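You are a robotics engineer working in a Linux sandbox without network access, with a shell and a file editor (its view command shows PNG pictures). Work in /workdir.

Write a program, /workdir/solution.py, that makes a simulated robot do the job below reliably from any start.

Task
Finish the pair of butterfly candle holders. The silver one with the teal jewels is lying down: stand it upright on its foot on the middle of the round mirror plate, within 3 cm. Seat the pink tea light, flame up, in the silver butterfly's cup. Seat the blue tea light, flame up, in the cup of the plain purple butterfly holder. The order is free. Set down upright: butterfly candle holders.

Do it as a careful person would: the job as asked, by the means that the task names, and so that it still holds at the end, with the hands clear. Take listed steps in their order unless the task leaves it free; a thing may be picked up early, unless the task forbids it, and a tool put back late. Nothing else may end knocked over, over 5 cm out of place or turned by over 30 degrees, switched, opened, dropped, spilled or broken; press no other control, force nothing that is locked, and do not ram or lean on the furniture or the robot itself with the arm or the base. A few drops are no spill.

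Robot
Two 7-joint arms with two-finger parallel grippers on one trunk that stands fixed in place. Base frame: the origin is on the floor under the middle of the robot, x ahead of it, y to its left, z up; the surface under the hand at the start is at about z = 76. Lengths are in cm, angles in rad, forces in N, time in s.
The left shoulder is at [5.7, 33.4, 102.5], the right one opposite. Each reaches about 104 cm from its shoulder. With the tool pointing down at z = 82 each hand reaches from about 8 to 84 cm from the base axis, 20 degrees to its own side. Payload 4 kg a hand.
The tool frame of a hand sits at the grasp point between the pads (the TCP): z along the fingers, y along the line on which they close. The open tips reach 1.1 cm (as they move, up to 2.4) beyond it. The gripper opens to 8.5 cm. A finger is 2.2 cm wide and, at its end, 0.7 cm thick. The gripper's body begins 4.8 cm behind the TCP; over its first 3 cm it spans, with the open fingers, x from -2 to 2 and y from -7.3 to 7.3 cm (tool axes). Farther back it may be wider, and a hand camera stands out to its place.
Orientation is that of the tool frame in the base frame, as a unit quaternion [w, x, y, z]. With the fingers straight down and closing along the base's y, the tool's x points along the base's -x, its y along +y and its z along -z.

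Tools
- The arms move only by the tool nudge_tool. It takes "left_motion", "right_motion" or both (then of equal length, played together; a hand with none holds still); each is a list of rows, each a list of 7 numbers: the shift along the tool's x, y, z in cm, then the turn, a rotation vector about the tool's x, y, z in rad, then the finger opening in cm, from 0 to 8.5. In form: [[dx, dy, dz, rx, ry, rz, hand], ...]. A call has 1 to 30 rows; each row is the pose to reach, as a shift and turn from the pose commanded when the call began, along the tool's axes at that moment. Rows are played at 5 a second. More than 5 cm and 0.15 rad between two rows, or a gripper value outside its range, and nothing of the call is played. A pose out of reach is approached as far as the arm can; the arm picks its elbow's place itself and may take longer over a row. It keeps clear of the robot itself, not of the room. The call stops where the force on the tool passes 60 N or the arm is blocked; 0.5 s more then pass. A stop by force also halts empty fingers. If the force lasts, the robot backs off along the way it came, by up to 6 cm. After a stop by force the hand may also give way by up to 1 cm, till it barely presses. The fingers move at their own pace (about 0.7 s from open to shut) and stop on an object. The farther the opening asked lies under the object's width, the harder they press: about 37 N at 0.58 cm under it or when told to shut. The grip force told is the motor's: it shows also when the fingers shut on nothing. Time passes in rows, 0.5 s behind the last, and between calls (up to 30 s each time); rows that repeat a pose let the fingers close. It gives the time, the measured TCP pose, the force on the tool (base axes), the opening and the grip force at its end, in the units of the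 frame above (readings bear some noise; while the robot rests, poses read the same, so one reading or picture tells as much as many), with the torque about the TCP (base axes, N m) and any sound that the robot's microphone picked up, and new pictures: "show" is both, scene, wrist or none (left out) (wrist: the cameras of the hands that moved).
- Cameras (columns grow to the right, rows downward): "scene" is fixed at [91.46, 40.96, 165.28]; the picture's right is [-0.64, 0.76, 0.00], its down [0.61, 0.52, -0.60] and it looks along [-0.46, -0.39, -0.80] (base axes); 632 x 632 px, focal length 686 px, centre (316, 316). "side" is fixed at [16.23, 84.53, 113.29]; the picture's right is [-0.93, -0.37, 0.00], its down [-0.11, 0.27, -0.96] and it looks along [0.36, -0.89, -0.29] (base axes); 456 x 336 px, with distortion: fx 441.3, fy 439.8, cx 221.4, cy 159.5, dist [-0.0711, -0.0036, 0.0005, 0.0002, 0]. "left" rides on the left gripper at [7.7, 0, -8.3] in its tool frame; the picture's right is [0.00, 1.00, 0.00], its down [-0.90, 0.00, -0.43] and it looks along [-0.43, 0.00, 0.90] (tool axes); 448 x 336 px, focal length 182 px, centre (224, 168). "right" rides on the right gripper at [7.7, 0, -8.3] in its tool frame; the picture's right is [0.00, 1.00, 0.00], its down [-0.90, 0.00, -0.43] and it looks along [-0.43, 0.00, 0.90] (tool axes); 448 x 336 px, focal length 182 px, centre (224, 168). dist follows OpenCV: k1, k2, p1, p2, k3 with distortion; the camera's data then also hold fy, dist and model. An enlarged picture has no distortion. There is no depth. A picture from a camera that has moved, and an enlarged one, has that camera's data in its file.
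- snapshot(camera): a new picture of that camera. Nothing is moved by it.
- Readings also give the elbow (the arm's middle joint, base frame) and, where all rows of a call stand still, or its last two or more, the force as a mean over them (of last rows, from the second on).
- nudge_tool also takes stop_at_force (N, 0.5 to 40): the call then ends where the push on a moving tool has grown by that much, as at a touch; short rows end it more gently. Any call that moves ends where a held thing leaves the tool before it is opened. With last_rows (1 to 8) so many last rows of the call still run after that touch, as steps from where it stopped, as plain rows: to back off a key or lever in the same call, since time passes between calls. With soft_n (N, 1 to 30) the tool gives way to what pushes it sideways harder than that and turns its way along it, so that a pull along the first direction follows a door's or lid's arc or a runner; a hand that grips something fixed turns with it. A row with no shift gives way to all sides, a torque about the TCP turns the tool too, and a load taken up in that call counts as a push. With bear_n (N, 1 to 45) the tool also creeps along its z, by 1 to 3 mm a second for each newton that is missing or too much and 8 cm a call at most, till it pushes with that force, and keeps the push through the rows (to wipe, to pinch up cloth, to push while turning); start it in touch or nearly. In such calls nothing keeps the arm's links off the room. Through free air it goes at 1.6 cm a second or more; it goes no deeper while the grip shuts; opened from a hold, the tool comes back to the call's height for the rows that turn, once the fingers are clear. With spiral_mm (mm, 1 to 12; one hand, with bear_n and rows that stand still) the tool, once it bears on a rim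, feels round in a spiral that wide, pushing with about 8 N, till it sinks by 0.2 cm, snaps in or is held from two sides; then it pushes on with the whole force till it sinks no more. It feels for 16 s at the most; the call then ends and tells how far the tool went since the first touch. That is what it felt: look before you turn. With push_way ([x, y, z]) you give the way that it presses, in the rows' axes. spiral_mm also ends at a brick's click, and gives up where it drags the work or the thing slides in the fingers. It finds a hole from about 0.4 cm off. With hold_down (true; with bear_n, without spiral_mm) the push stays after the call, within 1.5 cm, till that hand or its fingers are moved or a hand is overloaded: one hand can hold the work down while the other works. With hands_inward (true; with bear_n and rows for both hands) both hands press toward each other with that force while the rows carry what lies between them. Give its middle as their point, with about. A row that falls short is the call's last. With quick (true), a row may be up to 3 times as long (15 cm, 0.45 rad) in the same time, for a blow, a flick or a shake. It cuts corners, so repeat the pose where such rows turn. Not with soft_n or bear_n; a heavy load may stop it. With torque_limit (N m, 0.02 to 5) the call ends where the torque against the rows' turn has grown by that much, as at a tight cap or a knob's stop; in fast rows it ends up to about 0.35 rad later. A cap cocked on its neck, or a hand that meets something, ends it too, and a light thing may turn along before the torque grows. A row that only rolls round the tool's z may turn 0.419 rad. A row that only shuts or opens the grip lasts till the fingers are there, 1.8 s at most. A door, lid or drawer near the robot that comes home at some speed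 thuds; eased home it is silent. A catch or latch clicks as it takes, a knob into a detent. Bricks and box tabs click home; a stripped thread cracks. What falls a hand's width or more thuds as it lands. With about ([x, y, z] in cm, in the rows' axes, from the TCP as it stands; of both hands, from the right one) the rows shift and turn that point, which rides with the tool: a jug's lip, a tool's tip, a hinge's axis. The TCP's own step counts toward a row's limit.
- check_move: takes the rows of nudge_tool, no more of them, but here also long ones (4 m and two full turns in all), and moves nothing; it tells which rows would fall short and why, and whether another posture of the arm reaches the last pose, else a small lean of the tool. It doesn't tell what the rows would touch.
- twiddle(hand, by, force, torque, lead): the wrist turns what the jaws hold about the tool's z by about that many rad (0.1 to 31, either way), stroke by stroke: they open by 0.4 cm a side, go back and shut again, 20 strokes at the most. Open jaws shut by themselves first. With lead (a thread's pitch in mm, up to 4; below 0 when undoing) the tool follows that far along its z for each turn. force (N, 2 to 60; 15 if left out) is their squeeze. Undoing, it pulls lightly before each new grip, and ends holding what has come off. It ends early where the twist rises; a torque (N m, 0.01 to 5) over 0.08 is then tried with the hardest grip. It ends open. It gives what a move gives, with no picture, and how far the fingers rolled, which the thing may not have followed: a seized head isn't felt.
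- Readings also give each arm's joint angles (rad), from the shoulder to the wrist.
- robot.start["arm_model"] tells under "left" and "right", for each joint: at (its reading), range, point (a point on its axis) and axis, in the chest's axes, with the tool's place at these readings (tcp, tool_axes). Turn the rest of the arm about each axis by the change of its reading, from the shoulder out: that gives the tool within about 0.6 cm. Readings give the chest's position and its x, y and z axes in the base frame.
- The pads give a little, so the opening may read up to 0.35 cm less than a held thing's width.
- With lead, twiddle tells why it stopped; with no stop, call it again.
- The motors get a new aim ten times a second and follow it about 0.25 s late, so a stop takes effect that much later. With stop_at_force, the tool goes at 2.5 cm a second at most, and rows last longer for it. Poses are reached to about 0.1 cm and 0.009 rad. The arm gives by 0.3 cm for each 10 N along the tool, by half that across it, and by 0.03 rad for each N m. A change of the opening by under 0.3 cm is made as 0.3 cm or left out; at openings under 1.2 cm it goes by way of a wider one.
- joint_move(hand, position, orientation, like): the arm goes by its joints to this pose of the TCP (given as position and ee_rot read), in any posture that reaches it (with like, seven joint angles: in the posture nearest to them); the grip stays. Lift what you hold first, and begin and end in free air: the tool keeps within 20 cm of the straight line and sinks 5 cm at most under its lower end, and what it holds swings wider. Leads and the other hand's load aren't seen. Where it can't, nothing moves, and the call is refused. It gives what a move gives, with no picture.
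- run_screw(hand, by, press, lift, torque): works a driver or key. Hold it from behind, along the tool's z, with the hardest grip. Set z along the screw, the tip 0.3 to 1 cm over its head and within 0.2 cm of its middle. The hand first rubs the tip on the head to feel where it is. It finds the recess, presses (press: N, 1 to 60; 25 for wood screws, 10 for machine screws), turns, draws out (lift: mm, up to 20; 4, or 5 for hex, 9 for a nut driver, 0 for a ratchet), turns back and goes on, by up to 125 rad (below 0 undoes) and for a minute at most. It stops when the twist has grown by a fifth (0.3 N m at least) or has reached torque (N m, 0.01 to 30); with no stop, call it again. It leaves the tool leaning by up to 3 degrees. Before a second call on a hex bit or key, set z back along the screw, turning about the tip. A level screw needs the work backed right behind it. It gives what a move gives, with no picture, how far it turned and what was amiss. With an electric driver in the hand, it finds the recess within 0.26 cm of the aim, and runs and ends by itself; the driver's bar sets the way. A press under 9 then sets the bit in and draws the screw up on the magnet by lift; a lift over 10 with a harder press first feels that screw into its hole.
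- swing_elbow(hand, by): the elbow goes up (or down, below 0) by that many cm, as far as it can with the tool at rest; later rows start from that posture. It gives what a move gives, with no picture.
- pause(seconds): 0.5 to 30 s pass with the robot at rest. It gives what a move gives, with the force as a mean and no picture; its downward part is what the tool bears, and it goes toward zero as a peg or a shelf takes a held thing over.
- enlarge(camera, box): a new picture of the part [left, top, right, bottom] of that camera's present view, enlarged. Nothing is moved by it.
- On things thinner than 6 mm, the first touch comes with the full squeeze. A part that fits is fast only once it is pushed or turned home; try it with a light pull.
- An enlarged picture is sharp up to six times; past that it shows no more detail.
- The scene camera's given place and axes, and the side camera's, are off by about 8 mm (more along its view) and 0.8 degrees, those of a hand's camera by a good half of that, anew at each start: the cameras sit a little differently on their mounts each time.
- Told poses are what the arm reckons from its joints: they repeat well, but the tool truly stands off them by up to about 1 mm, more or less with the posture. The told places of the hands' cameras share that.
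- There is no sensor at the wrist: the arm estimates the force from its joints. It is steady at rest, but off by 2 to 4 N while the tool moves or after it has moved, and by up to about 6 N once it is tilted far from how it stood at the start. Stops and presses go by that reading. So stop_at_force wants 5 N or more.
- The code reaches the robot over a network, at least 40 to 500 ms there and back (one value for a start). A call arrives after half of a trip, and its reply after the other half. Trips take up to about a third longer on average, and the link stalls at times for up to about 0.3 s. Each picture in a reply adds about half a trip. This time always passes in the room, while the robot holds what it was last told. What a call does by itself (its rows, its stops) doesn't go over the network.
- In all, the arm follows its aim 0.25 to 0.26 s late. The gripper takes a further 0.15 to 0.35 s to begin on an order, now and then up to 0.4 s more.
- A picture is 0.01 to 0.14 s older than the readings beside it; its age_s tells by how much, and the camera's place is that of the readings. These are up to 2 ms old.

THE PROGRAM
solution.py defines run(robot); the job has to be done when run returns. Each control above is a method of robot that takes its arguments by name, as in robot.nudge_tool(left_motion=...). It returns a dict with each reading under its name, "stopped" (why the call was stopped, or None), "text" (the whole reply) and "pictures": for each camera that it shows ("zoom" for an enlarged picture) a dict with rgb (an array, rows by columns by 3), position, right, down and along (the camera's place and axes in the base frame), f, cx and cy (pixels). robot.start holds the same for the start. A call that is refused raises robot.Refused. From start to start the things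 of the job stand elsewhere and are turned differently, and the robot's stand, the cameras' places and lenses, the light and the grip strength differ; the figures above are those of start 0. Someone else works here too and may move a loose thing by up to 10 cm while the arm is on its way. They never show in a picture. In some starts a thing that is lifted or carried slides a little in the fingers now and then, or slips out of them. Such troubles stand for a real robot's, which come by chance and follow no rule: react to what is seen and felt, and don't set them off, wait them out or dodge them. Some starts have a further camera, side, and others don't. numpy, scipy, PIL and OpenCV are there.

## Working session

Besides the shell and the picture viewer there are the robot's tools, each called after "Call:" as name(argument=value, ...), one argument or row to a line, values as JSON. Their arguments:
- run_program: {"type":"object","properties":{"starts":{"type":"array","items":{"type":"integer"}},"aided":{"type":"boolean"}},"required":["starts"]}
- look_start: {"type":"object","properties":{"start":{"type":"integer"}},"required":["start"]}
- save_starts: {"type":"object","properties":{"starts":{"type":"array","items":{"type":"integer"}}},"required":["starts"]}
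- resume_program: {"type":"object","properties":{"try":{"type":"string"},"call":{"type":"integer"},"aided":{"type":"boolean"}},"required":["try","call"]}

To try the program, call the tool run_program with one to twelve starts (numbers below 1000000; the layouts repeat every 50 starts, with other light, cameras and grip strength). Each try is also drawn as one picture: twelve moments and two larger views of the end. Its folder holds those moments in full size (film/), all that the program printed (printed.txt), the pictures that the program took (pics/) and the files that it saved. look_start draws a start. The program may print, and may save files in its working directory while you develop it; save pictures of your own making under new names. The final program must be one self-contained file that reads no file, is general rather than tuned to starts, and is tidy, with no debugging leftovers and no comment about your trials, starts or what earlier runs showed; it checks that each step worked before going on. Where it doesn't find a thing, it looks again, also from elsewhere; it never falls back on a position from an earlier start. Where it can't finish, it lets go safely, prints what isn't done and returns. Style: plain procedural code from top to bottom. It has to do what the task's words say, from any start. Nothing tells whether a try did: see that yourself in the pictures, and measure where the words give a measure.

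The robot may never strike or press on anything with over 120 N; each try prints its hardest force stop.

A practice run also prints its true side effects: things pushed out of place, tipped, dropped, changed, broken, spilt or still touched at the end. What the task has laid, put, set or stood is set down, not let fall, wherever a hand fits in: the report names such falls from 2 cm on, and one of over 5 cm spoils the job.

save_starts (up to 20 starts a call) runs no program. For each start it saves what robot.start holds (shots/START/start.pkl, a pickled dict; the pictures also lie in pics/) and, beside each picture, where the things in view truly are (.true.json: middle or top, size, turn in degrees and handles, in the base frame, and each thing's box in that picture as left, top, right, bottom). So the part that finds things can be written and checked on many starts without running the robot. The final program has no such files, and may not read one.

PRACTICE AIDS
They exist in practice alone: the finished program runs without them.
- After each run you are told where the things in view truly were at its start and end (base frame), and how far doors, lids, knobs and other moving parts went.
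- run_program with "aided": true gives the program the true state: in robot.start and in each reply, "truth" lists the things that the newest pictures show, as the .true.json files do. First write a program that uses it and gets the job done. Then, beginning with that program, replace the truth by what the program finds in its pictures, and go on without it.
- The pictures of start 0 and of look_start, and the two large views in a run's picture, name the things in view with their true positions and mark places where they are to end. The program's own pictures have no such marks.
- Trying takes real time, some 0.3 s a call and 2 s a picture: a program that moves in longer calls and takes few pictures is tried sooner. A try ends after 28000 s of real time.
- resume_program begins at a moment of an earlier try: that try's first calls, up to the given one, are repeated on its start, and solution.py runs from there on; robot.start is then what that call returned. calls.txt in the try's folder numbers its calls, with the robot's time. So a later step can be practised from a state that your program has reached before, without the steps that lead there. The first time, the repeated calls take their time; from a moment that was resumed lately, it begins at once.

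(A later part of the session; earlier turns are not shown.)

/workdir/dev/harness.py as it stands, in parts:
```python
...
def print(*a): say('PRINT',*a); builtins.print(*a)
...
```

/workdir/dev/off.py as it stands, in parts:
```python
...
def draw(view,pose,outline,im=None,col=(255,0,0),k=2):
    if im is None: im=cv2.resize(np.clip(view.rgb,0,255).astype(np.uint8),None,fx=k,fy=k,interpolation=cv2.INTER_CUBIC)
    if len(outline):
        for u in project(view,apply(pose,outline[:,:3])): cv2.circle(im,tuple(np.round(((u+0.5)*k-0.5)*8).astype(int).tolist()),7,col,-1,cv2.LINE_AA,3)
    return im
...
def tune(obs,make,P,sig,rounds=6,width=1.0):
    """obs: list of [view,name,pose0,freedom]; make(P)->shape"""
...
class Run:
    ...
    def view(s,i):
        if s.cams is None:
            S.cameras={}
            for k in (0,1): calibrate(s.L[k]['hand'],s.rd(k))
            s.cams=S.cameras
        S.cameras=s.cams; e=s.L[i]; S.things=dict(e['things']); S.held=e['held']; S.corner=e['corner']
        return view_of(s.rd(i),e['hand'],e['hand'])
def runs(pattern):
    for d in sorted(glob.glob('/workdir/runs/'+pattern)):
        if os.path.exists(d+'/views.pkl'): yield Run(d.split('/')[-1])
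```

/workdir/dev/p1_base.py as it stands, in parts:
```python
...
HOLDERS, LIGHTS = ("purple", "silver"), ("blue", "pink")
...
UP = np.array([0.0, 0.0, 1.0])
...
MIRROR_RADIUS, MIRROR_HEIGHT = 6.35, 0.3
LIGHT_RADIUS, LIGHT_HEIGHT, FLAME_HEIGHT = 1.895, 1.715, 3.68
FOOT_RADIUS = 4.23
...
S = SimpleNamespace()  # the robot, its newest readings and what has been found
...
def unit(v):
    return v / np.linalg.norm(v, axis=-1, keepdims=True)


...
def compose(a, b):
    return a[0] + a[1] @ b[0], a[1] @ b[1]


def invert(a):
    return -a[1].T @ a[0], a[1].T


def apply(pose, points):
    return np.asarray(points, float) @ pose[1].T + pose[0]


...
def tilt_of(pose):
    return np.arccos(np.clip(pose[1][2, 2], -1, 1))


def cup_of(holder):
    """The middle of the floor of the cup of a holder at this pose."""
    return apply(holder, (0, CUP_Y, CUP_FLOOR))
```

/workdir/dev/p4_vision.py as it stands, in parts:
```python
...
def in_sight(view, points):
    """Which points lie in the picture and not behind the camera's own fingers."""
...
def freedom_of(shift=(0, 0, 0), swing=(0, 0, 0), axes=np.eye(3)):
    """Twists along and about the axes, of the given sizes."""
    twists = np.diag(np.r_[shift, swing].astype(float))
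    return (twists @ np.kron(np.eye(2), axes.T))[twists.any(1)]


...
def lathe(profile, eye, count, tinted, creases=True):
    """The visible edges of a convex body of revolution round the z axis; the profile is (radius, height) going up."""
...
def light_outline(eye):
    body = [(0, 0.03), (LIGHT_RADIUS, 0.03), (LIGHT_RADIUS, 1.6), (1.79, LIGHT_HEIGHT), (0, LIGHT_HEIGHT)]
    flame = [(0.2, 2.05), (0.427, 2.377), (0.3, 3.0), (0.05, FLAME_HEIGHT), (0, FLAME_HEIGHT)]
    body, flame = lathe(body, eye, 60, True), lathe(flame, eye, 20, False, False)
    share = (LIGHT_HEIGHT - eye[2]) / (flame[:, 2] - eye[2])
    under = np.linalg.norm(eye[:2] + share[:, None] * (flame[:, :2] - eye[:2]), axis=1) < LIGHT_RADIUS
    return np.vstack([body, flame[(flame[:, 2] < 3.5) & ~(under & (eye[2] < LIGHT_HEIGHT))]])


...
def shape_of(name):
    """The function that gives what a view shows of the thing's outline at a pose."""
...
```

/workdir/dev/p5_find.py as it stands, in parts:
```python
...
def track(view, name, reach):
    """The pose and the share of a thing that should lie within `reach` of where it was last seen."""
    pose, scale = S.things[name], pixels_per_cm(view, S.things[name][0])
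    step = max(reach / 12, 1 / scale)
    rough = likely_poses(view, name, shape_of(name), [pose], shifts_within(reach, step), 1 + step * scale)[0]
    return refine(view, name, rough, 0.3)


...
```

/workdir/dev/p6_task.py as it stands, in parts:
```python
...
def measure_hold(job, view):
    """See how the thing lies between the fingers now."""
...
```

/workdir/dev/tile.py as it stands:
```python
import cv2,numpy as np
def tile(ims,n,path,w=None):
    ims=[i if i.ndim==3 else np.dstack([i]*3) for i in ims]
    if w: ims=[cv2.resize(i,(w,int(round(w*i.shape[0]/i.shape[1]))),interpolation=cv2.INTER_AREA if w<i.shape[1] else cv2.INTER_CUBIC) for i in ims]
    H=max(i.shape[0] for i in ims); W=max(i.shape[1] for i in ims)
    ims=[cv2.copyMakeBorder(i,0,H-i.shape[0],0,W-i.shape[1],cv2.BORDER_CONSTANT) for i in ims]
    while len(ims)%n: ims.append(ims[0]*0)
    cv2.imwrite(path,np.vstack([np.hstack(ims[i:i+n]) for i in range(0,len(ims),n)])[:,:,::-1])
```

```bash
cd /workdir && cat > dev/pr.py <<'E'
import sys,glob
for f in sorted(glob.glob('/workdir/runs/'+sys.argv[1]+'/log.txt')):
    rows=[l.split() for l in open(f) if 'PROBE' in l]
    for i in range(0,len(rows),16):
        g=rows[i:i+16]
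        print(f.split('/')[-2],g[0][2],g[0][3][0],'tilt',g[0][12],' '.join('%.1f'%float(r[7]) for r in g[:9]),'| u0',g[-1][4],'|',' '.join('%.1f'%float(r[7]) for r in g[9:15]),'|',g[-1][5],g[-1][7],g[0][-1])
E
python3 dev/pr.py '013*'; grep -h -v -E 'PROBE|stop (left|right) stopped in row [0-9]+ .(left|right) hand.: the force' runs/013_start6/log.txt | awk '$1>0' | grep -v -E "track|hold" | cut -c1-150 | awk '!s[substr($0,5)]++' | head -70
```

```text
013_start10 blue r tilt 0.001 1.0 1.0 0.8 0.8 0.8 1.0 1.3 1.3 1.3 | u0 -0.12 | 1.1 1.4 0.8 0.8 1.0 1.3 | -0.02 0.80 #26
013_start10 pink l tilt 0.007 1.0 0.7 0.7 0.7 1.3 1.3 1.3 1.3 1.3 | u0 -0.20 | 1.3 0.7 0.7 0.7 1.3 1.4 | -0.04 0.69 #66
013_start11 blue r tilt 0.004 1.3 0.7 0.7 0.7 1.3 1.3 1.3 1.3 1.3 | u0 -0.16 | 1.3 1.3 0.7 0.7 1.0 1.3 | 0.04 0.67 #15
013_start11 pink l tilt 0.010 1.0 0.7 0.7 1.1 1.3 1.3 1.4 1.4 1.4 | u0 -0.20 | 1.4 0.7 0.7 0.7 0.7 1.3 | 0.00 0.68 #55
013_start3 blue r tilt 0.005 1.3 1.0 0.7 0.8 0.7 1.3 1.3 1.3 1.3 | u0 -0.12 | 1.3 1.0 0.7 0.7 0.7 1.0 | 0.04 0.72 #28
013_start3 pink l tilt 0.006 1.0 0.7 0.7 0.8 1.1 1.4 1.4 1.4 1.3 | u0 -0.16 | 1.3 1.0 0.8 0.8 1.3 1.3 | -0.04 0.77 #68
013_start5 blue r tilt 0.002 1.3 0.7 0.7 0.7 0.7 1.0 1.3 1.3 1.3 | u0 -0.08 | 1.4 0.7 0.7 1.3 0.7 1.4 | -0.02 0.70 #25
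013_start5 pink r tilt 0.015 1.3 0.7 0.7 0.7 0.7 1.4 1.3 1.4 1.4 | u0 -0.12 | 1.1 1.1 0.7 0.7 1.4 1.4 | -0.08 1.08 #65
013_start5 pink r tilt 0.005 1.0 1.1 0.7 0.7 1.3 1.3 1.3 1.3 1.4 | u0 -0.20 | 1.1 1.4 1.1 0.7 0.7 1.4 | 0.04 0.73 #94
013_start6 blue r tilt 0.038 1.3 1.2 0.6 0.6 0.6 1.4 1.3 1.3 1.3 | u0 -0.08 | 1.3 1.3 0.6 | -0.08 0.63 #44
013_start8 pink l tilt 0.015 1.3 0.6 0.6 0.7 1.2 1.2 1.3 1.3 1.3 | u0 -0.16 | 1.3 1.3 1.2 0.7 0.7 1.3 | 0.08 0.65 #51
  11   table True [ 35.19 -75.08  76.  ] [ 0.23 -0.31]
  11     search mirror r #4 share 0.57 err [ 0.11 -0.29 -0.07] 0.4deg (stale)
  11   find mirror True [55.21 -0.09 75.88] tilt 0.01 err [ 0.11 -0.29 -0.07] 0.4deg (stale)
  11     search purple r #5 share 0.60 err [ 0.13 -0.18 -0.02] 0.5deg (stale)
  11   find purple True [ 40.18 -21.86  80.83] tilt 0.00 err [ 0.13 -0.18 -0.02] 0.5deg (stale)
  11     search silver r #6 share 0.22 err [  2.45 -58.85   1.59] 154.3deg BAD
  11     search silver l #7 share 0.33 err [  7.88 -51.98  -0.99] 178.6deg BAD
  11     search silver r #8 share 0.21 err [  2.42 -58.83   1.58] 154.5deg BAD
  11     search silver l #9 share 0.33 err [  7.92 -52.03  -1.05] 178.3deg BAD
  11     search silver l #10 share 0.43 err [-0.08 -0.02  0.11] 0.2deg
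  11   find silver True [72.82 10.28 79.32] tilt 1.97 err [-0.08 -0.02  0.11] 0.2deg
  11     search blue l #11 share 0.51 err [0.05 0.03 0.08] 0.1deg
  11   find blue True [45.75 33.73 77.23] tilt 0.00 err [0.05 0.03 0.08] 0.1deg
  11     search pink l #12 share 0.56 err [-0.05  0.08  0.44] 158.4deg BAD
  11   find pink True [53.05 11.68 77.59] tilt 2.76 err [-0.05  0.08  0.44] 158.4deg BAD
  11 JOB blue right into purple score 0.73 chain 0.42 cost 0.00 goal [ 41.26 -23.68  76.39] -180 cpu 33
  82     stop right stopped in row 14 (right hand): the held thing left the tool; the commanded pose is now th [51.04 18.13 84.56] [2.4, -3.0, -1.1]
  90 PRINT Setback: the right arm stopped: stopped in row 14 (right hand): the held thing left the tool; the commanded pose is now the measured one
 104     search blue l #23 share 0.29 err [0.21 0.46 0.59] 120.2deg BAD
 104     search blue r #24 share 0.12 err [-0.61  1.39  0.68] 90.0deg BAD
 104     search blue l #25 share 0.61 err [-0.11  0.08  0.09] 0.1deg
 104   find blue True [49.59 14.08 77.24] tilt 0.00 err [-0.11  0.08  0.09] 0.1deg
 104 JOB blue right into purple score 0.98 chain 0.27 cost 0.01 goal [ 41.26 -23.68  76.39] -120 cpu 49
 157 PRINT Setback: the blue tea light is not where it was
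 167     search blue l #36 share 0.35 err [ 0.69 -9.12  0.85] 2.0deg BAD
 167     search blue r #37 share 0.11 err [-0.34 -8.46  0.69] 90.0deg BAD
 167     search blue l #38 share 0.53 err [-0.03  0.05  0.09] 0.1deg
 167   find blue True [52.17 21.05 77.24] tilt 0.00 err [-0.03  0.05  0.09] 0.1deg
 167 JOB blue right into purple score 1.00 chain 0.78 cost 0.01 goal [ 41.26 -23.68  76.39] -120 cpu 58
 303     stop right stopped in row 3 (right hand): the held thing left the tool; the commanded pose is now the [ 41.4  -24.02  82.12] [2.7, -1.6, -2.0
 311 PRINT Setback: the right arm stopped: stopped in row 3 (right hand): the held thing left the tool; the commanded pose is now the measured one
 331   find purple True [ 40.03 -21.68  80.86] tilt 0.00 err [-0.02 -0.    0.01] 0.6deg (stale)
 331   find blue True [ 41.16 -23.56  77.6 ] tilt 0.00 err [ 0.06 -0.16  0.05] 0.0deg
 331 JOB silver right into None score 0.77 chain 0.77 cost 0.01 goal [55.21 -0.09 76.18] 0 cpu 72
 383   let go at [0.05 0.02 0.19] stopped in row 8 (right hand): the force on the tool changed by as much as was asked; the commanded pose now lies on
 402   find silver True [53.91  0.03 81.16] tilt 0.01 err [-0.09  0.3   0.01] 0.9deg
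 402 PRINT Setback: nothing can be done with what is in view
 418 PRINT Not done: the pink tea light is not in its place.
 418 END cpu 78
```

```bash
cd /workdir && grep -h -v -E 'PROBE|stop (left|right) stopped in row [0-9]+ .(left|right) hand.: the force' runs/013_start8/log.txt | cut -c1-150 | awk '!s[substr($0,5)]++' | head -50; grep -h BAD runs/013*/log.txt | grep -v stale | cut -c1-100 | awk '{print $2,$3,$7}' | sort | uniq -c | sort -k3,3 -k4,4n | tail -60 | column -c 200
```

```text
   0 calib left 0.90 [-0.45 -0.6   0.55]
   0 calib right 0.93 [ 0.22  0.29 -0.21]
  10   table True [ 40.21 -74.87  76.  ] [ 0.25 -0.09]
  10     search mirror r #4 share 0.54 err [ 0.07 -0.1  -0.05] 0.3deg (stale)
  10   find mirror True [47.57 -5.4  75.9 ] tilt 0.01 err [ 0.07 -0.1  -0.05] 0.3deg (stale)
  10     search purple r #5 share 0.68 err [ 0.09  0.03 -0.04] 0.8deg
  10   find purple True [ 56.21 -22.21  80.81] tilt 0.00 err [ 0.09  0.03 -0.04] 0.8deg
  10     search silver r #6 share 0.28 err [ 14.79 -64.24  -0.67] 148.3deg BAD
  10     search silver l #7 share 0.24 err [  6.52 -52.99  -0.66] 172.3deg BAD
  10     search silver r #8 share 0.18 err [  8.2  -62.89  -0.64] 148.0deg BAD
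  10     search silver l #9 share 0.22 err [  6.43 -53.08  -0.65] 172.6deg BAD
  10     search silver l #10 share 0.51 err [0.33 0.23 0.15] 0.7deg
  10   find silver True [78.23 10.53 79.37] tilt 1.97 err [0.33 0.23 0.15] 0.7deg
  10     search blue l #11 share 0.59 err [0.32 0.08 0.09] 0.1deg
  10   find blue True [55.72 18.08 77.24] tilt 0.00 err [0.32 0.08 0.09] 0.1deg
  10     search pink l #12 share 0.65 err [0.3  0.02 0.07] 0.1deg
  10   find pink True [42.7  19.42 77.22] tilt 0.00 err [0.3  0.02 0.07] 0.1deg
  10 JOB blue right into purple score 1.00 chain 0.98 cost 0.00 goal [ 54.24 -22.99  76.36] 112 cpu 32
  69     track blue r #13 share 0.61 err [0.11 0.06 0.13] 0.1deg
  74     track blue r #14 share 0.02 err [2.46 5.2  0.04] 0.0deg BAD
  83 PRINT Setback: the blue tea light is not where it was
  97     search blue l #22 share 0.08 err [0.5  3.86 0.68] 90.0deg BAD
  97     search blue r #23 share 0.03 err [-0.48  4.26  0.05] 0.0deg BAD
  97     search blue l #24 share 0.62 err [0.38 0.14 0.29] 158.0deg BAD
  97   find blue True [54.58 11.64 77.44] tilt 2.76 err [0.38 0.14 0.29] 158.0deg BAD
  97 JOB blue right into None score 1.00 chain 1.00 cost 0.03 goal [56.57 10.01 77.83] 32 cpu 39
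 123     track blue r #26 share 0.46 err [ 0.06  0.05 -1.08] 169.3deg BAD
 128     track blue r #27 share 0.63 err [ 0.09  0.01 -0.82] 179.9deg BAD
 137 PRINT Setback: the blue tea light lies otherwise than it seemed
 149   find blue True [54.29 11.51 76.33] tilt 3.14 err [ 0.09  0.01 -0.82] 179.9deg BAD
 149 JOB silver right into None score 0.78 chain 0.78 cost 0.13 goal [47.57 -5.4  76.2 ] -45 cpu 44
 178     track silver r #35 share 0.44 err [ 0.01 -0.1   0.05] 0.5deg
 183     track silver r #36 share 0.44 err [ 0.01 -0.09  0.01] 0.4deg
 188     track silver r #37 share 0.40 err [ 0.04 -0.05  0.03] 0.5deg
 201     hold silver #38 gap 7.36 [-0.05 -0.14 -0.16] [ 3.62 -2.95 -0.64] err [0.03 0.02 0.02] 1.0deg
 206   let go at [ 0.11 -0.03  0.19] stopped in row 7 (right hand): the force on the tool changed by as much as was asked; the commanded pose now lies
 212     track silver r #39 share 0.48 err [ 0.06 -0.02  0.1 ] 0.4deg
 225   find silver True [46.74 -4.5  81.25] tilt 0.01 err [ 0.06 -0.02  0.1 ] 0.4deg
 225 JOB pink left into silver score 0.95 chain 0.95 cost 0.06 goal [48.22 -5.96 76.79] 165 cpu 52
 259     track pink l #47 share 0.60 err [0.05 0.07 0.11] 0.3deg
 263     track pink l #48 share 0.58 err [0.07 0.08 0.09] 0.2deg
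 268     track pink l #49 share 0.61 err [0.04 0.06 0.1 ] 0.1deg
 281     track silver l #50 share 0.48 err [ 0.1  -0.04  0.07] 0.4deg
 281     hold pink #50 gap 3.76 [-0.1  -0.01  0.09] [ 0.18 -0.57 -0.05] err [0.02 0.12 0.01] 0.9deg
 287     track silver l #51 share 0.64 err [0.21 0.05 0.03] 4.9deg
 287     hold pink #51 gap 3.76 [-0.1  -0.    0.09] [ 0.12 -0.57 -0.03] err [-0.04  0.15 -0.01] 0.8deg
 294     track silver l #52 share 0.63 err [0.24 0.13 0.04] 5.4deg
 294     hold pink #52 gap 3.76 [-0.1  -0.    0.09] [ 0.04 -0.66 -0.  ] err [-0.08  0.16  0.02] 2.0deg
 302     track silver l #53 share 0.67 err [0.19 0.02 0.04] 4.4deg
 302     hold pink #53 gap 3.76 [-0.1   0.    0.09] [-0.06 -0.71  0.03] err [ 0.04  0.14 -0.  ] 1.9degbash: column: command not found
```

```bash
cd /workdir/dev && cat > e1.py <<'E'
exec(open('off.py').read())
for r in runs('013*'):
    acc={}
    for i,e in enumerate(r.L):
        k={c[0]:c for c in e['calls']}
        if 'hold' in k and 'track' in k and k['hold'][1] in LIGHTS:
            v=r.view(i); l,h=k['hold'][1],k['track'][1]
            if l not in e['fresh'] or h not in e['fresh']: continue
            lp=compose(v.tool,k['hold'][3]); hp=k['track'][3][0]
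            u=unit(v.tool[1][:,0]*(1,1,0)); B=np.array([u,np.cross(UP,u),UP])
            tl,th=e['truth'][l],e['truth'][h]
            acc.setdefault(l,[]).append(np.r_[B@(apply(lp,(0,0,1.85))-apply(tl,(0,0,1.85))),B@(cup_of(hp)-cup_of(th)),np.degrees(B@lp[1][:,2])[:2],np.degrees(tilt_of(tl)),B@(v.pose[0]-lp[0])])
    for l,a in acc.items(): print(r.dir[-8:],l,len(a),np.mean(a,0))
E
python3 e1.py; python3 - <<'E'
exec(open('off.py').read())
r=Run('013_start10')
for t in r.L[30]['raw']: print(t)
E
```

```text
_start10 blue 17 [-0.15  0.07  0.02 -0.08  0.07  0.04  0.09  0.05  0.06  9.6   0.15  9.66]
_start10 pink 17 [-0.11  0.02 -0.05  0.03  0.03 -0.03  0.42  0.25  0.71 10.16 -0.26  9.97]
_start11 blue 17 [-0.09 -0.06 -0.04  0.02 -0.1   0.01 -0.34  0.07  0.12  9.84  0.08  9.61]
_start11 pink 17 [-0.13  0.01 -0.07  0.01  0.01 -0.05  0.51 -0.35  0.    9.71 -0.71  9.58]
3_start3 blue 17 [-0.06  0.05 -0.04  0.06  0.04 -0.01  0.39  0.19  0.53  9.78  0.01  9.28]
3_start3 pink 17 [-0.11  0.   -0.13  0.04 -0.01 -0.09  0.17  0.01  0.29 10.22  0.19  9.97]
3_start5 blue 17 [-0.18  0.06 -0.07 -0.11  0.05 -0.03 -0.19 -0.06  0.53  9.32 -0.24  9.76]
3_start5 pink 34 [-0.19 -0.02 -0.06 -0.06 -0.02 -0.06  0.04 -0.09  0.59  9.46 -0.2   9.72]
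3_start6 blue 13 [-0.06  0.02 -0.   -0.    0.02  0.01  1.44  0.    1.15  9.16 -0.16  9.81]
3_start8 pink 17 [-0.08  0.05  0.01  0.06 -0.01  0.02  0.91  0.07  0.59  9.36  0.67  9.12]
{'name': 'jewelled butterfly candle holder', 'centre': [77.9, 5.3, 77.8], 'size': [12.9, 8.5, 10.8], 'yaw': 154.0, 'tilt': 113, 'foot_top_z': [71.9, 83.8]}
{'name': 'mirror candle plate', 'top': [51.0, -3.4, 76.3], 'size': [8.8, 8.8], 'yaw': 137.0}
{'name': 'pink battery tea light', 'centre': [51.5, 30.3, 77.8], 'size': [3.8, 3.8, 3.7], 'yaw': 140.0, 'tilt': 0, 'foot_top_z': [76.0, 79.7]}
{'name': 'blue battery tea light', 'centre': [46.5, -34.3, 80.5], 'size': [3.8, 3.8, 3.7], 'yaw': 77.0, 'tilt': 0, 'foot_top_z': [78.6, 82.3]}
{'name': 'plain butterfly candle holder', 'centre': [47.2, -33.8, 81.4], 'size': [12.8, 8.5, 10.7], 'yaw': 126.0, 'tilt': 0, 'foot_top_z': [76.0, 86.7]}
```

```bash
cd /workdir/dev && cat > e2.py <<'E'
exec(open('off.py').read())
obs=[]
for r in runs('01[23]*'):
    acc={}
    for i,e in enumerate(r.L):
        k={c[0]:c for c in e['calls']}
        if 'hold' in k and 'track' in k and k['hold'][1] in LIGHTS:
            l,h=k['hold'][1],k['track'][1]
            if l not in e['fresh'] or h not in e['fresh']: continue
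            tl,th=e['truth'][l],e['truth'][h]; tool=e['tool']; lp=compose(tool,k['hold'][3])
            # light centre (truth, moved by the cup's common error) in the tool frame
            acc.setdefault(l,[]).append((i,apply(invert(tool),apply(tl,(0,0,1.85))+cup_of(k['track'][3][0])-cup_of(th)),tilt_of(tl),k['hold'][3]))
    for l,a in acc.items():
        if np.mean([x[2] for x in a])>0.012: continue
        c=np.mean([x[1] for x in a[1:]],0)
        for i,_,_,held in a[1:12:4]:
            v=r.view(i); pose=(apply(v.tool,c)-1.85*UP,np.eye(3)); obs.append([v,l,pose,freedom_of([0.003,0.003,0.003],[0.0008,0.0008,0])])
print(len(obs)); S.things={}
def make(P):
    def shape(view,pose):
        eye=apply(invert(pose),view.pose[0])
        body=[(0,P[1]),(P[0],P[1]),(P[0],P[2]),(P[3],P[4]),(0,P[4])]; flame=[(0.2,2.05),(P[5],P[6]),(P[7],3.0),(0.05,P[8]),(0,P[8])]
        o=np.vstack([lathe(body,eye,60,True),lathe(flame,eye,20,False,False)]); o=o[o[:,2]<3.55]
        return o[in_sight(view,apply(pose,o[:,:3]))]
    return shape
P0=[1.895,0.03,1.6,1.79,1.715,0.427,2.377,0.3,3.68]
P,poses=tune(obs,make,P0,[0.05]*9,rounds=6)
ims=[]
for o,p in list(zip(obs,poses))[::7][:4]:
    v=o[0]; im=draw(v,p,make(P)(v,p),k=4); ims.append(im[380:1300,480:1320])
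tile.tile(ims,2,'a.png')
E
python3 e2.py
```

```text
25
P [1.858, 0.069, 1.648, 1.773, 1.783, 0.416, 2.41, 0.306, 3.72] 
sd [0.002, 0.004, 0.003, 0.001, 0.002, 0.003, 0.009, 0.003, 0.016] share [0.17 0.41 0.56]
```

View /workdir/dev/a.png

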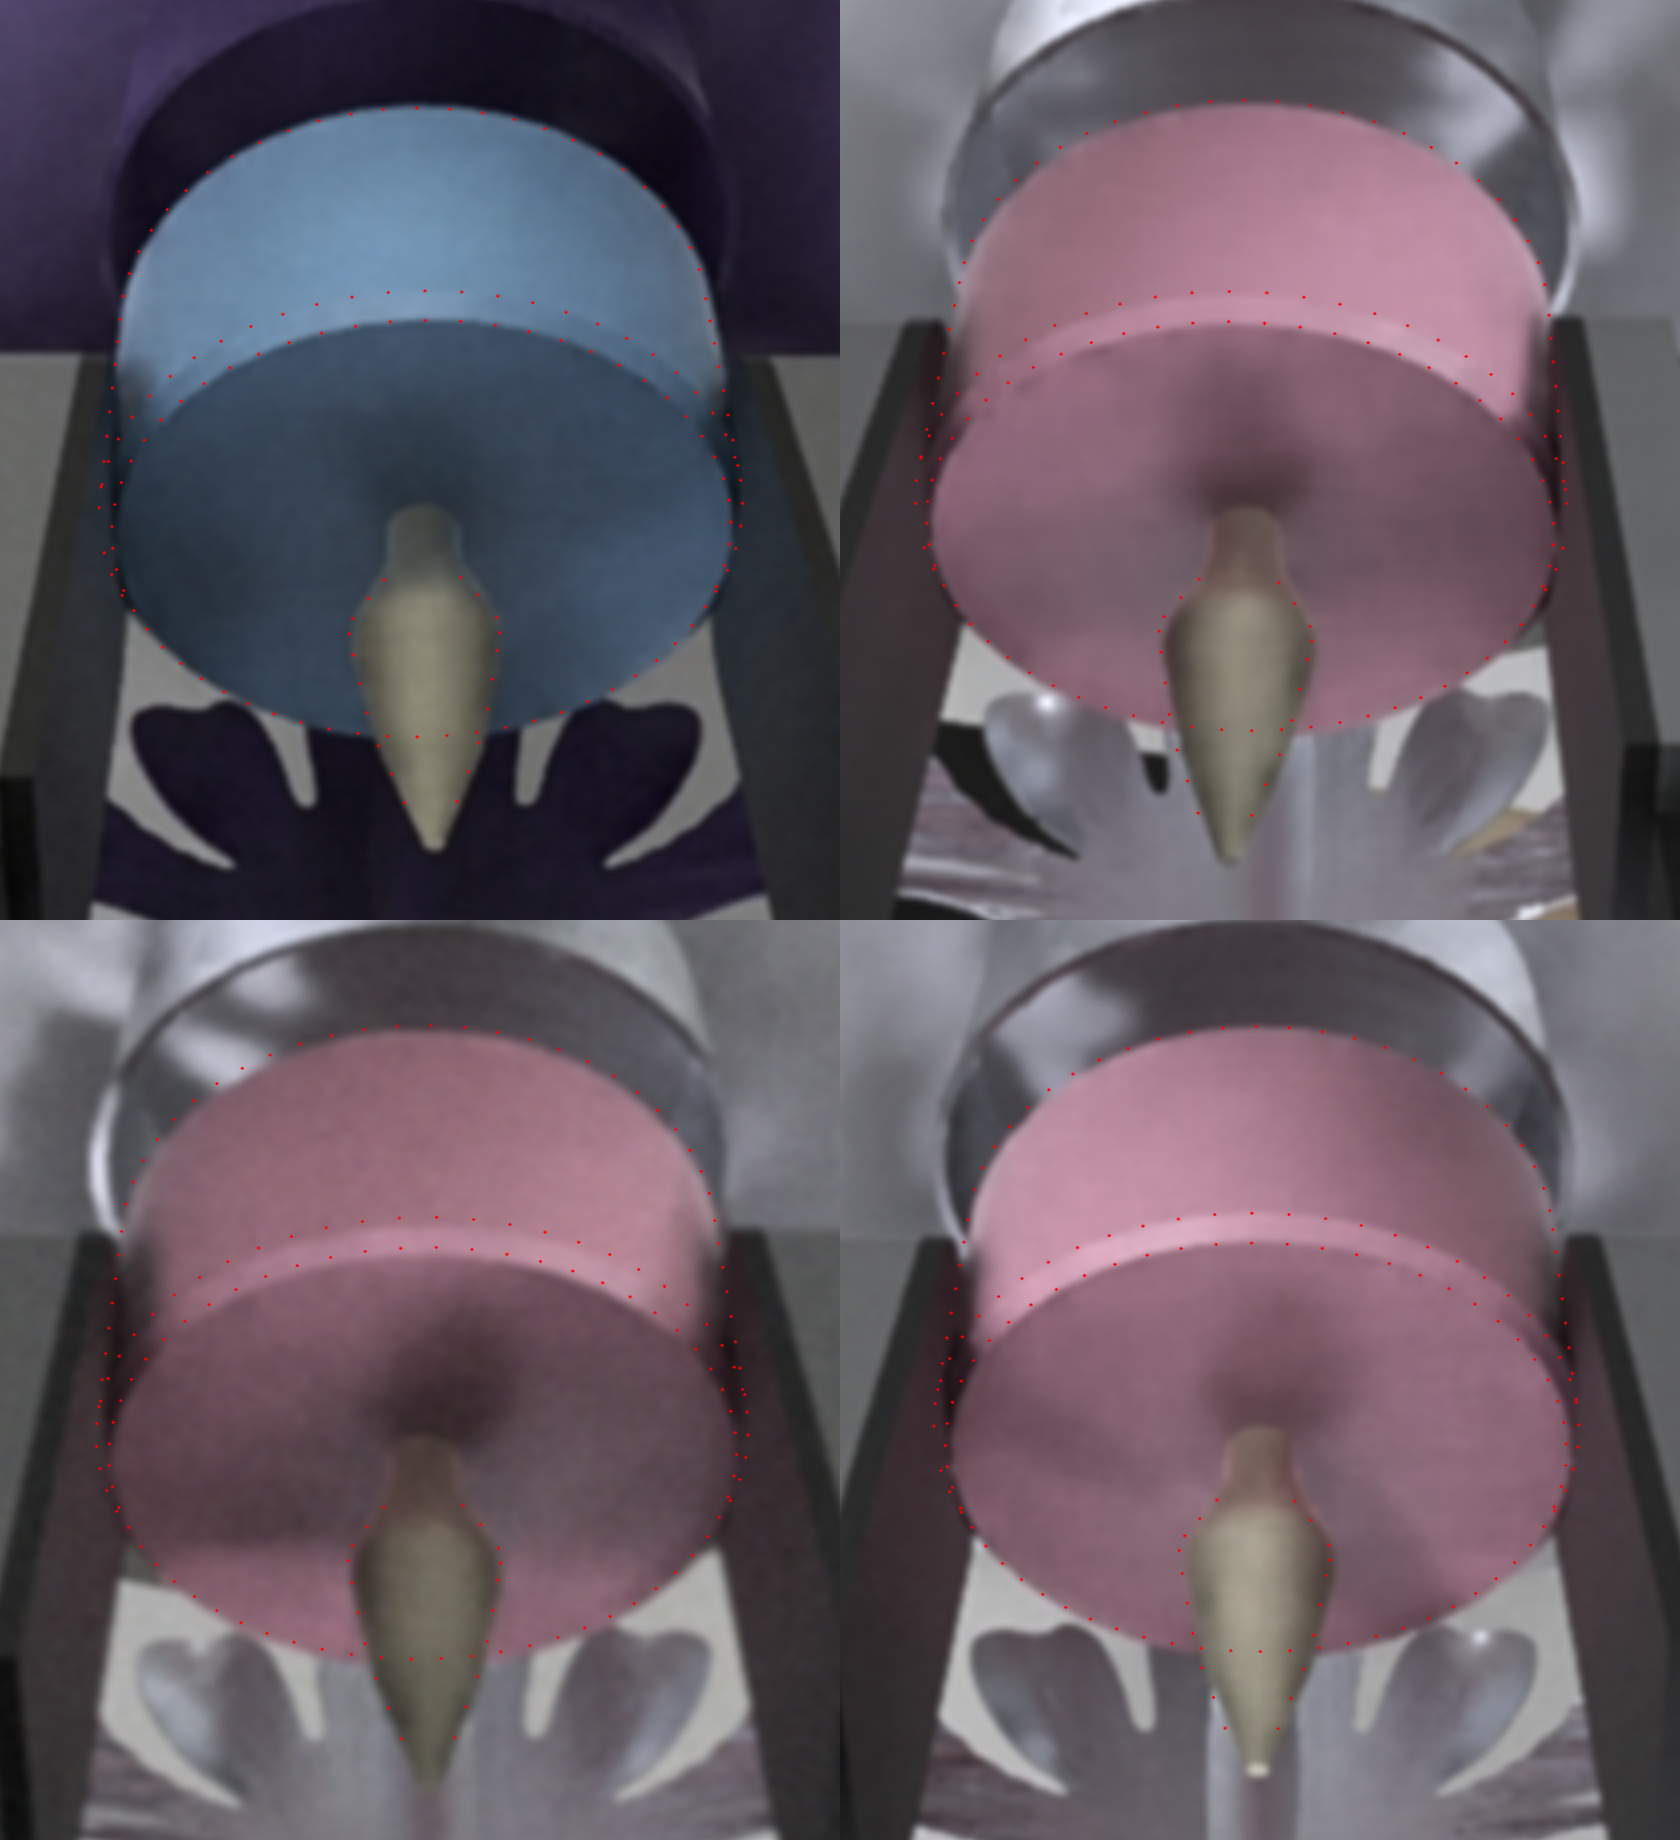

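```bash
cd /workdir/dev && python3 - <<'E'
p='p1_base.py'; s=open(p).read()
s=s.replace('LIGHT_RADIUS, LIGHT_HEIGHT, FLAME_HEIGHT = 1.895, 1.715, 3.68','LIGHT_RADIUS, LIGHT_HEIGHT, FLAME_HEIGHT = 1.86, 1.78, 3.72')
open(p,'w').write(s)
p='p4_vision.py'; s=open(p).read()
s=s.replace('body = [(0, 0.03), (LIGHT_RADIUS, 0.03), (LIGHT_RADIUS, 1.6), (1.79, LIGHT_HEIGHT), (0, LIGHT_HEIGHT)]','body = [(0, 0.07), (LIGHT_RADIUS, 0.07), (LIGHT_RADIUS, 1.65), (1.773, LIGHT_HEIGHT), (0, LIGHT_HEIGHT)]')
s=s.replace('flame = [(0.2, 2.05), (0.427, 2.377), (0.3, 3.0)','flame = [(0.2, 2.1), (0.416, 2.41), (0.306, 3.0)')
open(p,'w').write(s)
E
cat > e3.py <<'E'
exec(open('off.py').read())
import re
for r in runs('013*'):
    rows=[l.split() for l in open(r.dir+'/log.txt') if 'PROBE' in l]
    for i0 in range(0,len(rows),16):
        g=rows[i0:i0+16]; out=[]; sh=[]
        for w in g:
            i=int(w[-1][1:]); e=r.L[i]; k={c[0]:c for c in e['calls']}; v=r.view(i); l=k['hold'][1]
            S.things[k['track'][1]]=k['track'][3][0]
            job=SimpleNamespace(name=l,hand=v.hand,held=k['hold'][3],width=3.72); S.reading={v.hand+'_finger_gap':v.gap}
            measure_hold(job,v); u=unit(v.tool[1][:,0]*(1,1,0)); B=np.array([u,np.cross(UP,u),UP])
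            d=B@v.tool[1]@(job.held[0]-k['hold'][3][0]); sh.append(d)
            out.append((float(w[9])+d[0],float(w[10])+d[1],float(w[7])+d[2]))
        out=np.array(out); ok=out[:,2]<np.median(np.sort(out[:,2])[-4:])-0.15
        print(r.dir[-8:],l,np.mean(sh,0),'u',' '.join('%.2f%s'%(o[0],'*' if k else ' ') for o,k in zip(out[:9],ok)),'| centre %.2f'%out[:9][ok[:9],0].mean(),'blocked %.2f'%np.median(out[~ok,2]),'sd',np.std(sh,0))
    z=[]
    for i,e in enumerate(r.L):
        for c in e['calls']:
            if c[0]=='track' and c[1] in LIGHTS and c[3][1]>0.4 and c[1] in e['fresh'] and tilt_of(c[3][0])<0.2:
                v=r.view(i); p,s=track(v,c[1],1.5); u=unit(v.tool[1][:,0]*(1,1,0)); B=np.array([u,np.cross(UP,u),UP]); z.append(np.r_[B@(p[0]-e['truth'][c[1]][0]),s,c[3][1]])
    print('   picks',np.mean(z,0),np.std(z,0))
E
python3 e3.py
```

```text
_start10 blue [0.09 0.   0.02] u 0.10* 0.06* 0.10* 0.04* 0.12* 0.12* 0.08  0.07  0.07  | centre 0.09 blocked 1.35 sd [0. 0. 0.]
_start10 pink [ 0.11 -0.    0.03] u 0.16* 0.11* 0.19* 0.16* 0.18  0.09  0.07  0.15  0.17  | centre 0.15 blocked 1.33 sd [0. 0. 0.]
   picks [ 0.04 -0.    0.23  0.6   0.62] [0.05 0.05 0.08 0.05 0.05]
_start11 blue [0.11 0.   0.02] u 0.12  0.11* -0.01* 0.07* 0.13  0.12  0.09  0.05  0.13  | centre 0.06 blocked 1.33 sd [0.01 0.   0.  ]
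_start11 pink [ 0.1  -0.01  0.02] u 0.13* 0.11* 0.11* 0.22* 0.14  0.15  0.12  0.15  0.13  | centre 0.14 blocked 1.37 sd [0.01 0.   0.  ]
   picks [ 0.03 -0.    0.2   0.62  0.64] [0.03 0.03 0.08 0.07 0.06]
3_start3 blue [0.11 0.   0.02] u 0.05  0.08* 0.13* 0.09* 0.09* 0.13  0.12  0.12  0.09  | centre 0.10 blocked 1.34 sd [0. 0. 0.]
3_start3 pink [ 0.1  -0.    0.02] u 0.09* 0.11* 0.13* 0.02* 0.16* 0.16  0.11  0.12  0.12  | centre 0.10 blocked 1.36 sd [0.01 0.   0.01]
   picks [0.11 0.02 0.18 0.57 0.59] [0.01 0.03 0.09 0.05 0.04]
3_start5 blue [ 0.11 -0.    0.03] u 0.12  0.13* 0.23* 0.08* 0.14* 0.13* 0.13  0.10  0.11  | centre 0.14 blocked 1.35 sd [0.01 0.   0.  ]
3_start5 pink [ 0.1  -0.    0.02] u 0.13  0.17* 0.19* 0.14* 0.11* 0.16  0.16  0.10  0.14  | centre 0.15 blocked 1.38 sd [0.01 0.   0.01]
3_start5 pink [ 0.1  -0.    0.02] u 0.23* 0.07* 0.11* 0.12* 0.16  0.17  0.07  0.15  0.13  | centre 0.13 blocked 1.35 sd [0.01 0.   0.  ]
   picks [0.03 0.07 0.18 0.64 0.66] [0.09 0.06 0.08 0.05 0.04]
3_start6 blue [ 0.1  -0.    0.03] u 0.11  0.09  0.15* 0.14* 0.08* 0.12  0.11  0.13  0.12  | centre 0.13 blocked 1.35 sd [0. 0. 0.]
   picks [-0.01  0.07  0.17  0.6   0.63] [0.05 0.04 0.06 0.04 0.04]
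3_start8 pink [0.1  0.01 0.02] u 0.14  0.11* 0.14* 0.12* 0.10  0.12  0.14  0.15  0.15  | centre 0.12 blocked 1.30 sd [0. 0. 0.]
   picks [0.03 0.   0.22 0.61 0.63] [0.02 0.04 0.06 0.07 0.07]
```

```bash
cd /workdir/dev && cat > e4.py <<'E'
exec(open('off.py').read())
ims=[]
for r in runs('01[23]*'):
    for i,e in enumerate(r.L):
        if any(c[0]=='hold' and c[1]=='silver' for c in e['calls']):
            v=r.view(i); S.things['silver']=compose(v.tool,e['calls'][0][3]); p,s=track(v,'mirror',1.5); print(r.dir[-8:],i,s,p[0]-e['truth'].get('mirror',p)[0])
            ims.append(draw(v,p,shape_of('mirror')(v,p),k=1))
tile.tile(ims,3,'a.png')
E
python3 e4.py; grep -h -E "search.*BAD" ../runs/013*/log.txt | awk '{print $3,$7}' | sort | awk '{a[$1]=a[$1]" "$2} END{for(k in a)print k,a[k]}'; grep -h -E "search" ../runs/013*/log.txt | grep -v BAD | awk '{print $3,$7}' | sort | awk '{a[$1]=a[$1]" "$2} END{for(k in a)print k,a[k]}'
```

```text
2_start1 42 0.5507585259994968 [ 0.37 -0.25  0.05]
_start10 53 0.5295506549664398 [0.19 0.16 0.02]
_start11 42 0.39788408137005227 [ 0.22  0.05 -0.01]
3_start3 55 0.4698709282222129 [0.14 0.14 0.02]
3_start5 52 0.5500359777856094 [-0.02 -0.26  0.01]
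3_start6 66 0.44598618575370896 [-0.36  0.6   0.04]
3_start8 38 0.5491459773694449 [0.08 0.78 0.05]
pink  0.56
silver  0.18 0.21 0.22 0.22 0.22 0.23 0.24 0.24 0.25 0.28 0.29 0.33 0.33
blue  0.03 0.08 0.11 0.12 0.29 0.35 0.62
purple  0.48 0.48 0.51 0.60 0.61 0.68
mirror  0.39 0.47 0.49 0.53 0.54 0.57 0.62
pink  0.51 0.54 0.60 0.65 0.66
silver  0.43 0.46 0.49 0.50 0.51 0.52
blue  0.51 0.53 0.53 0.58 0.59 0.59 0.61 0.62
```

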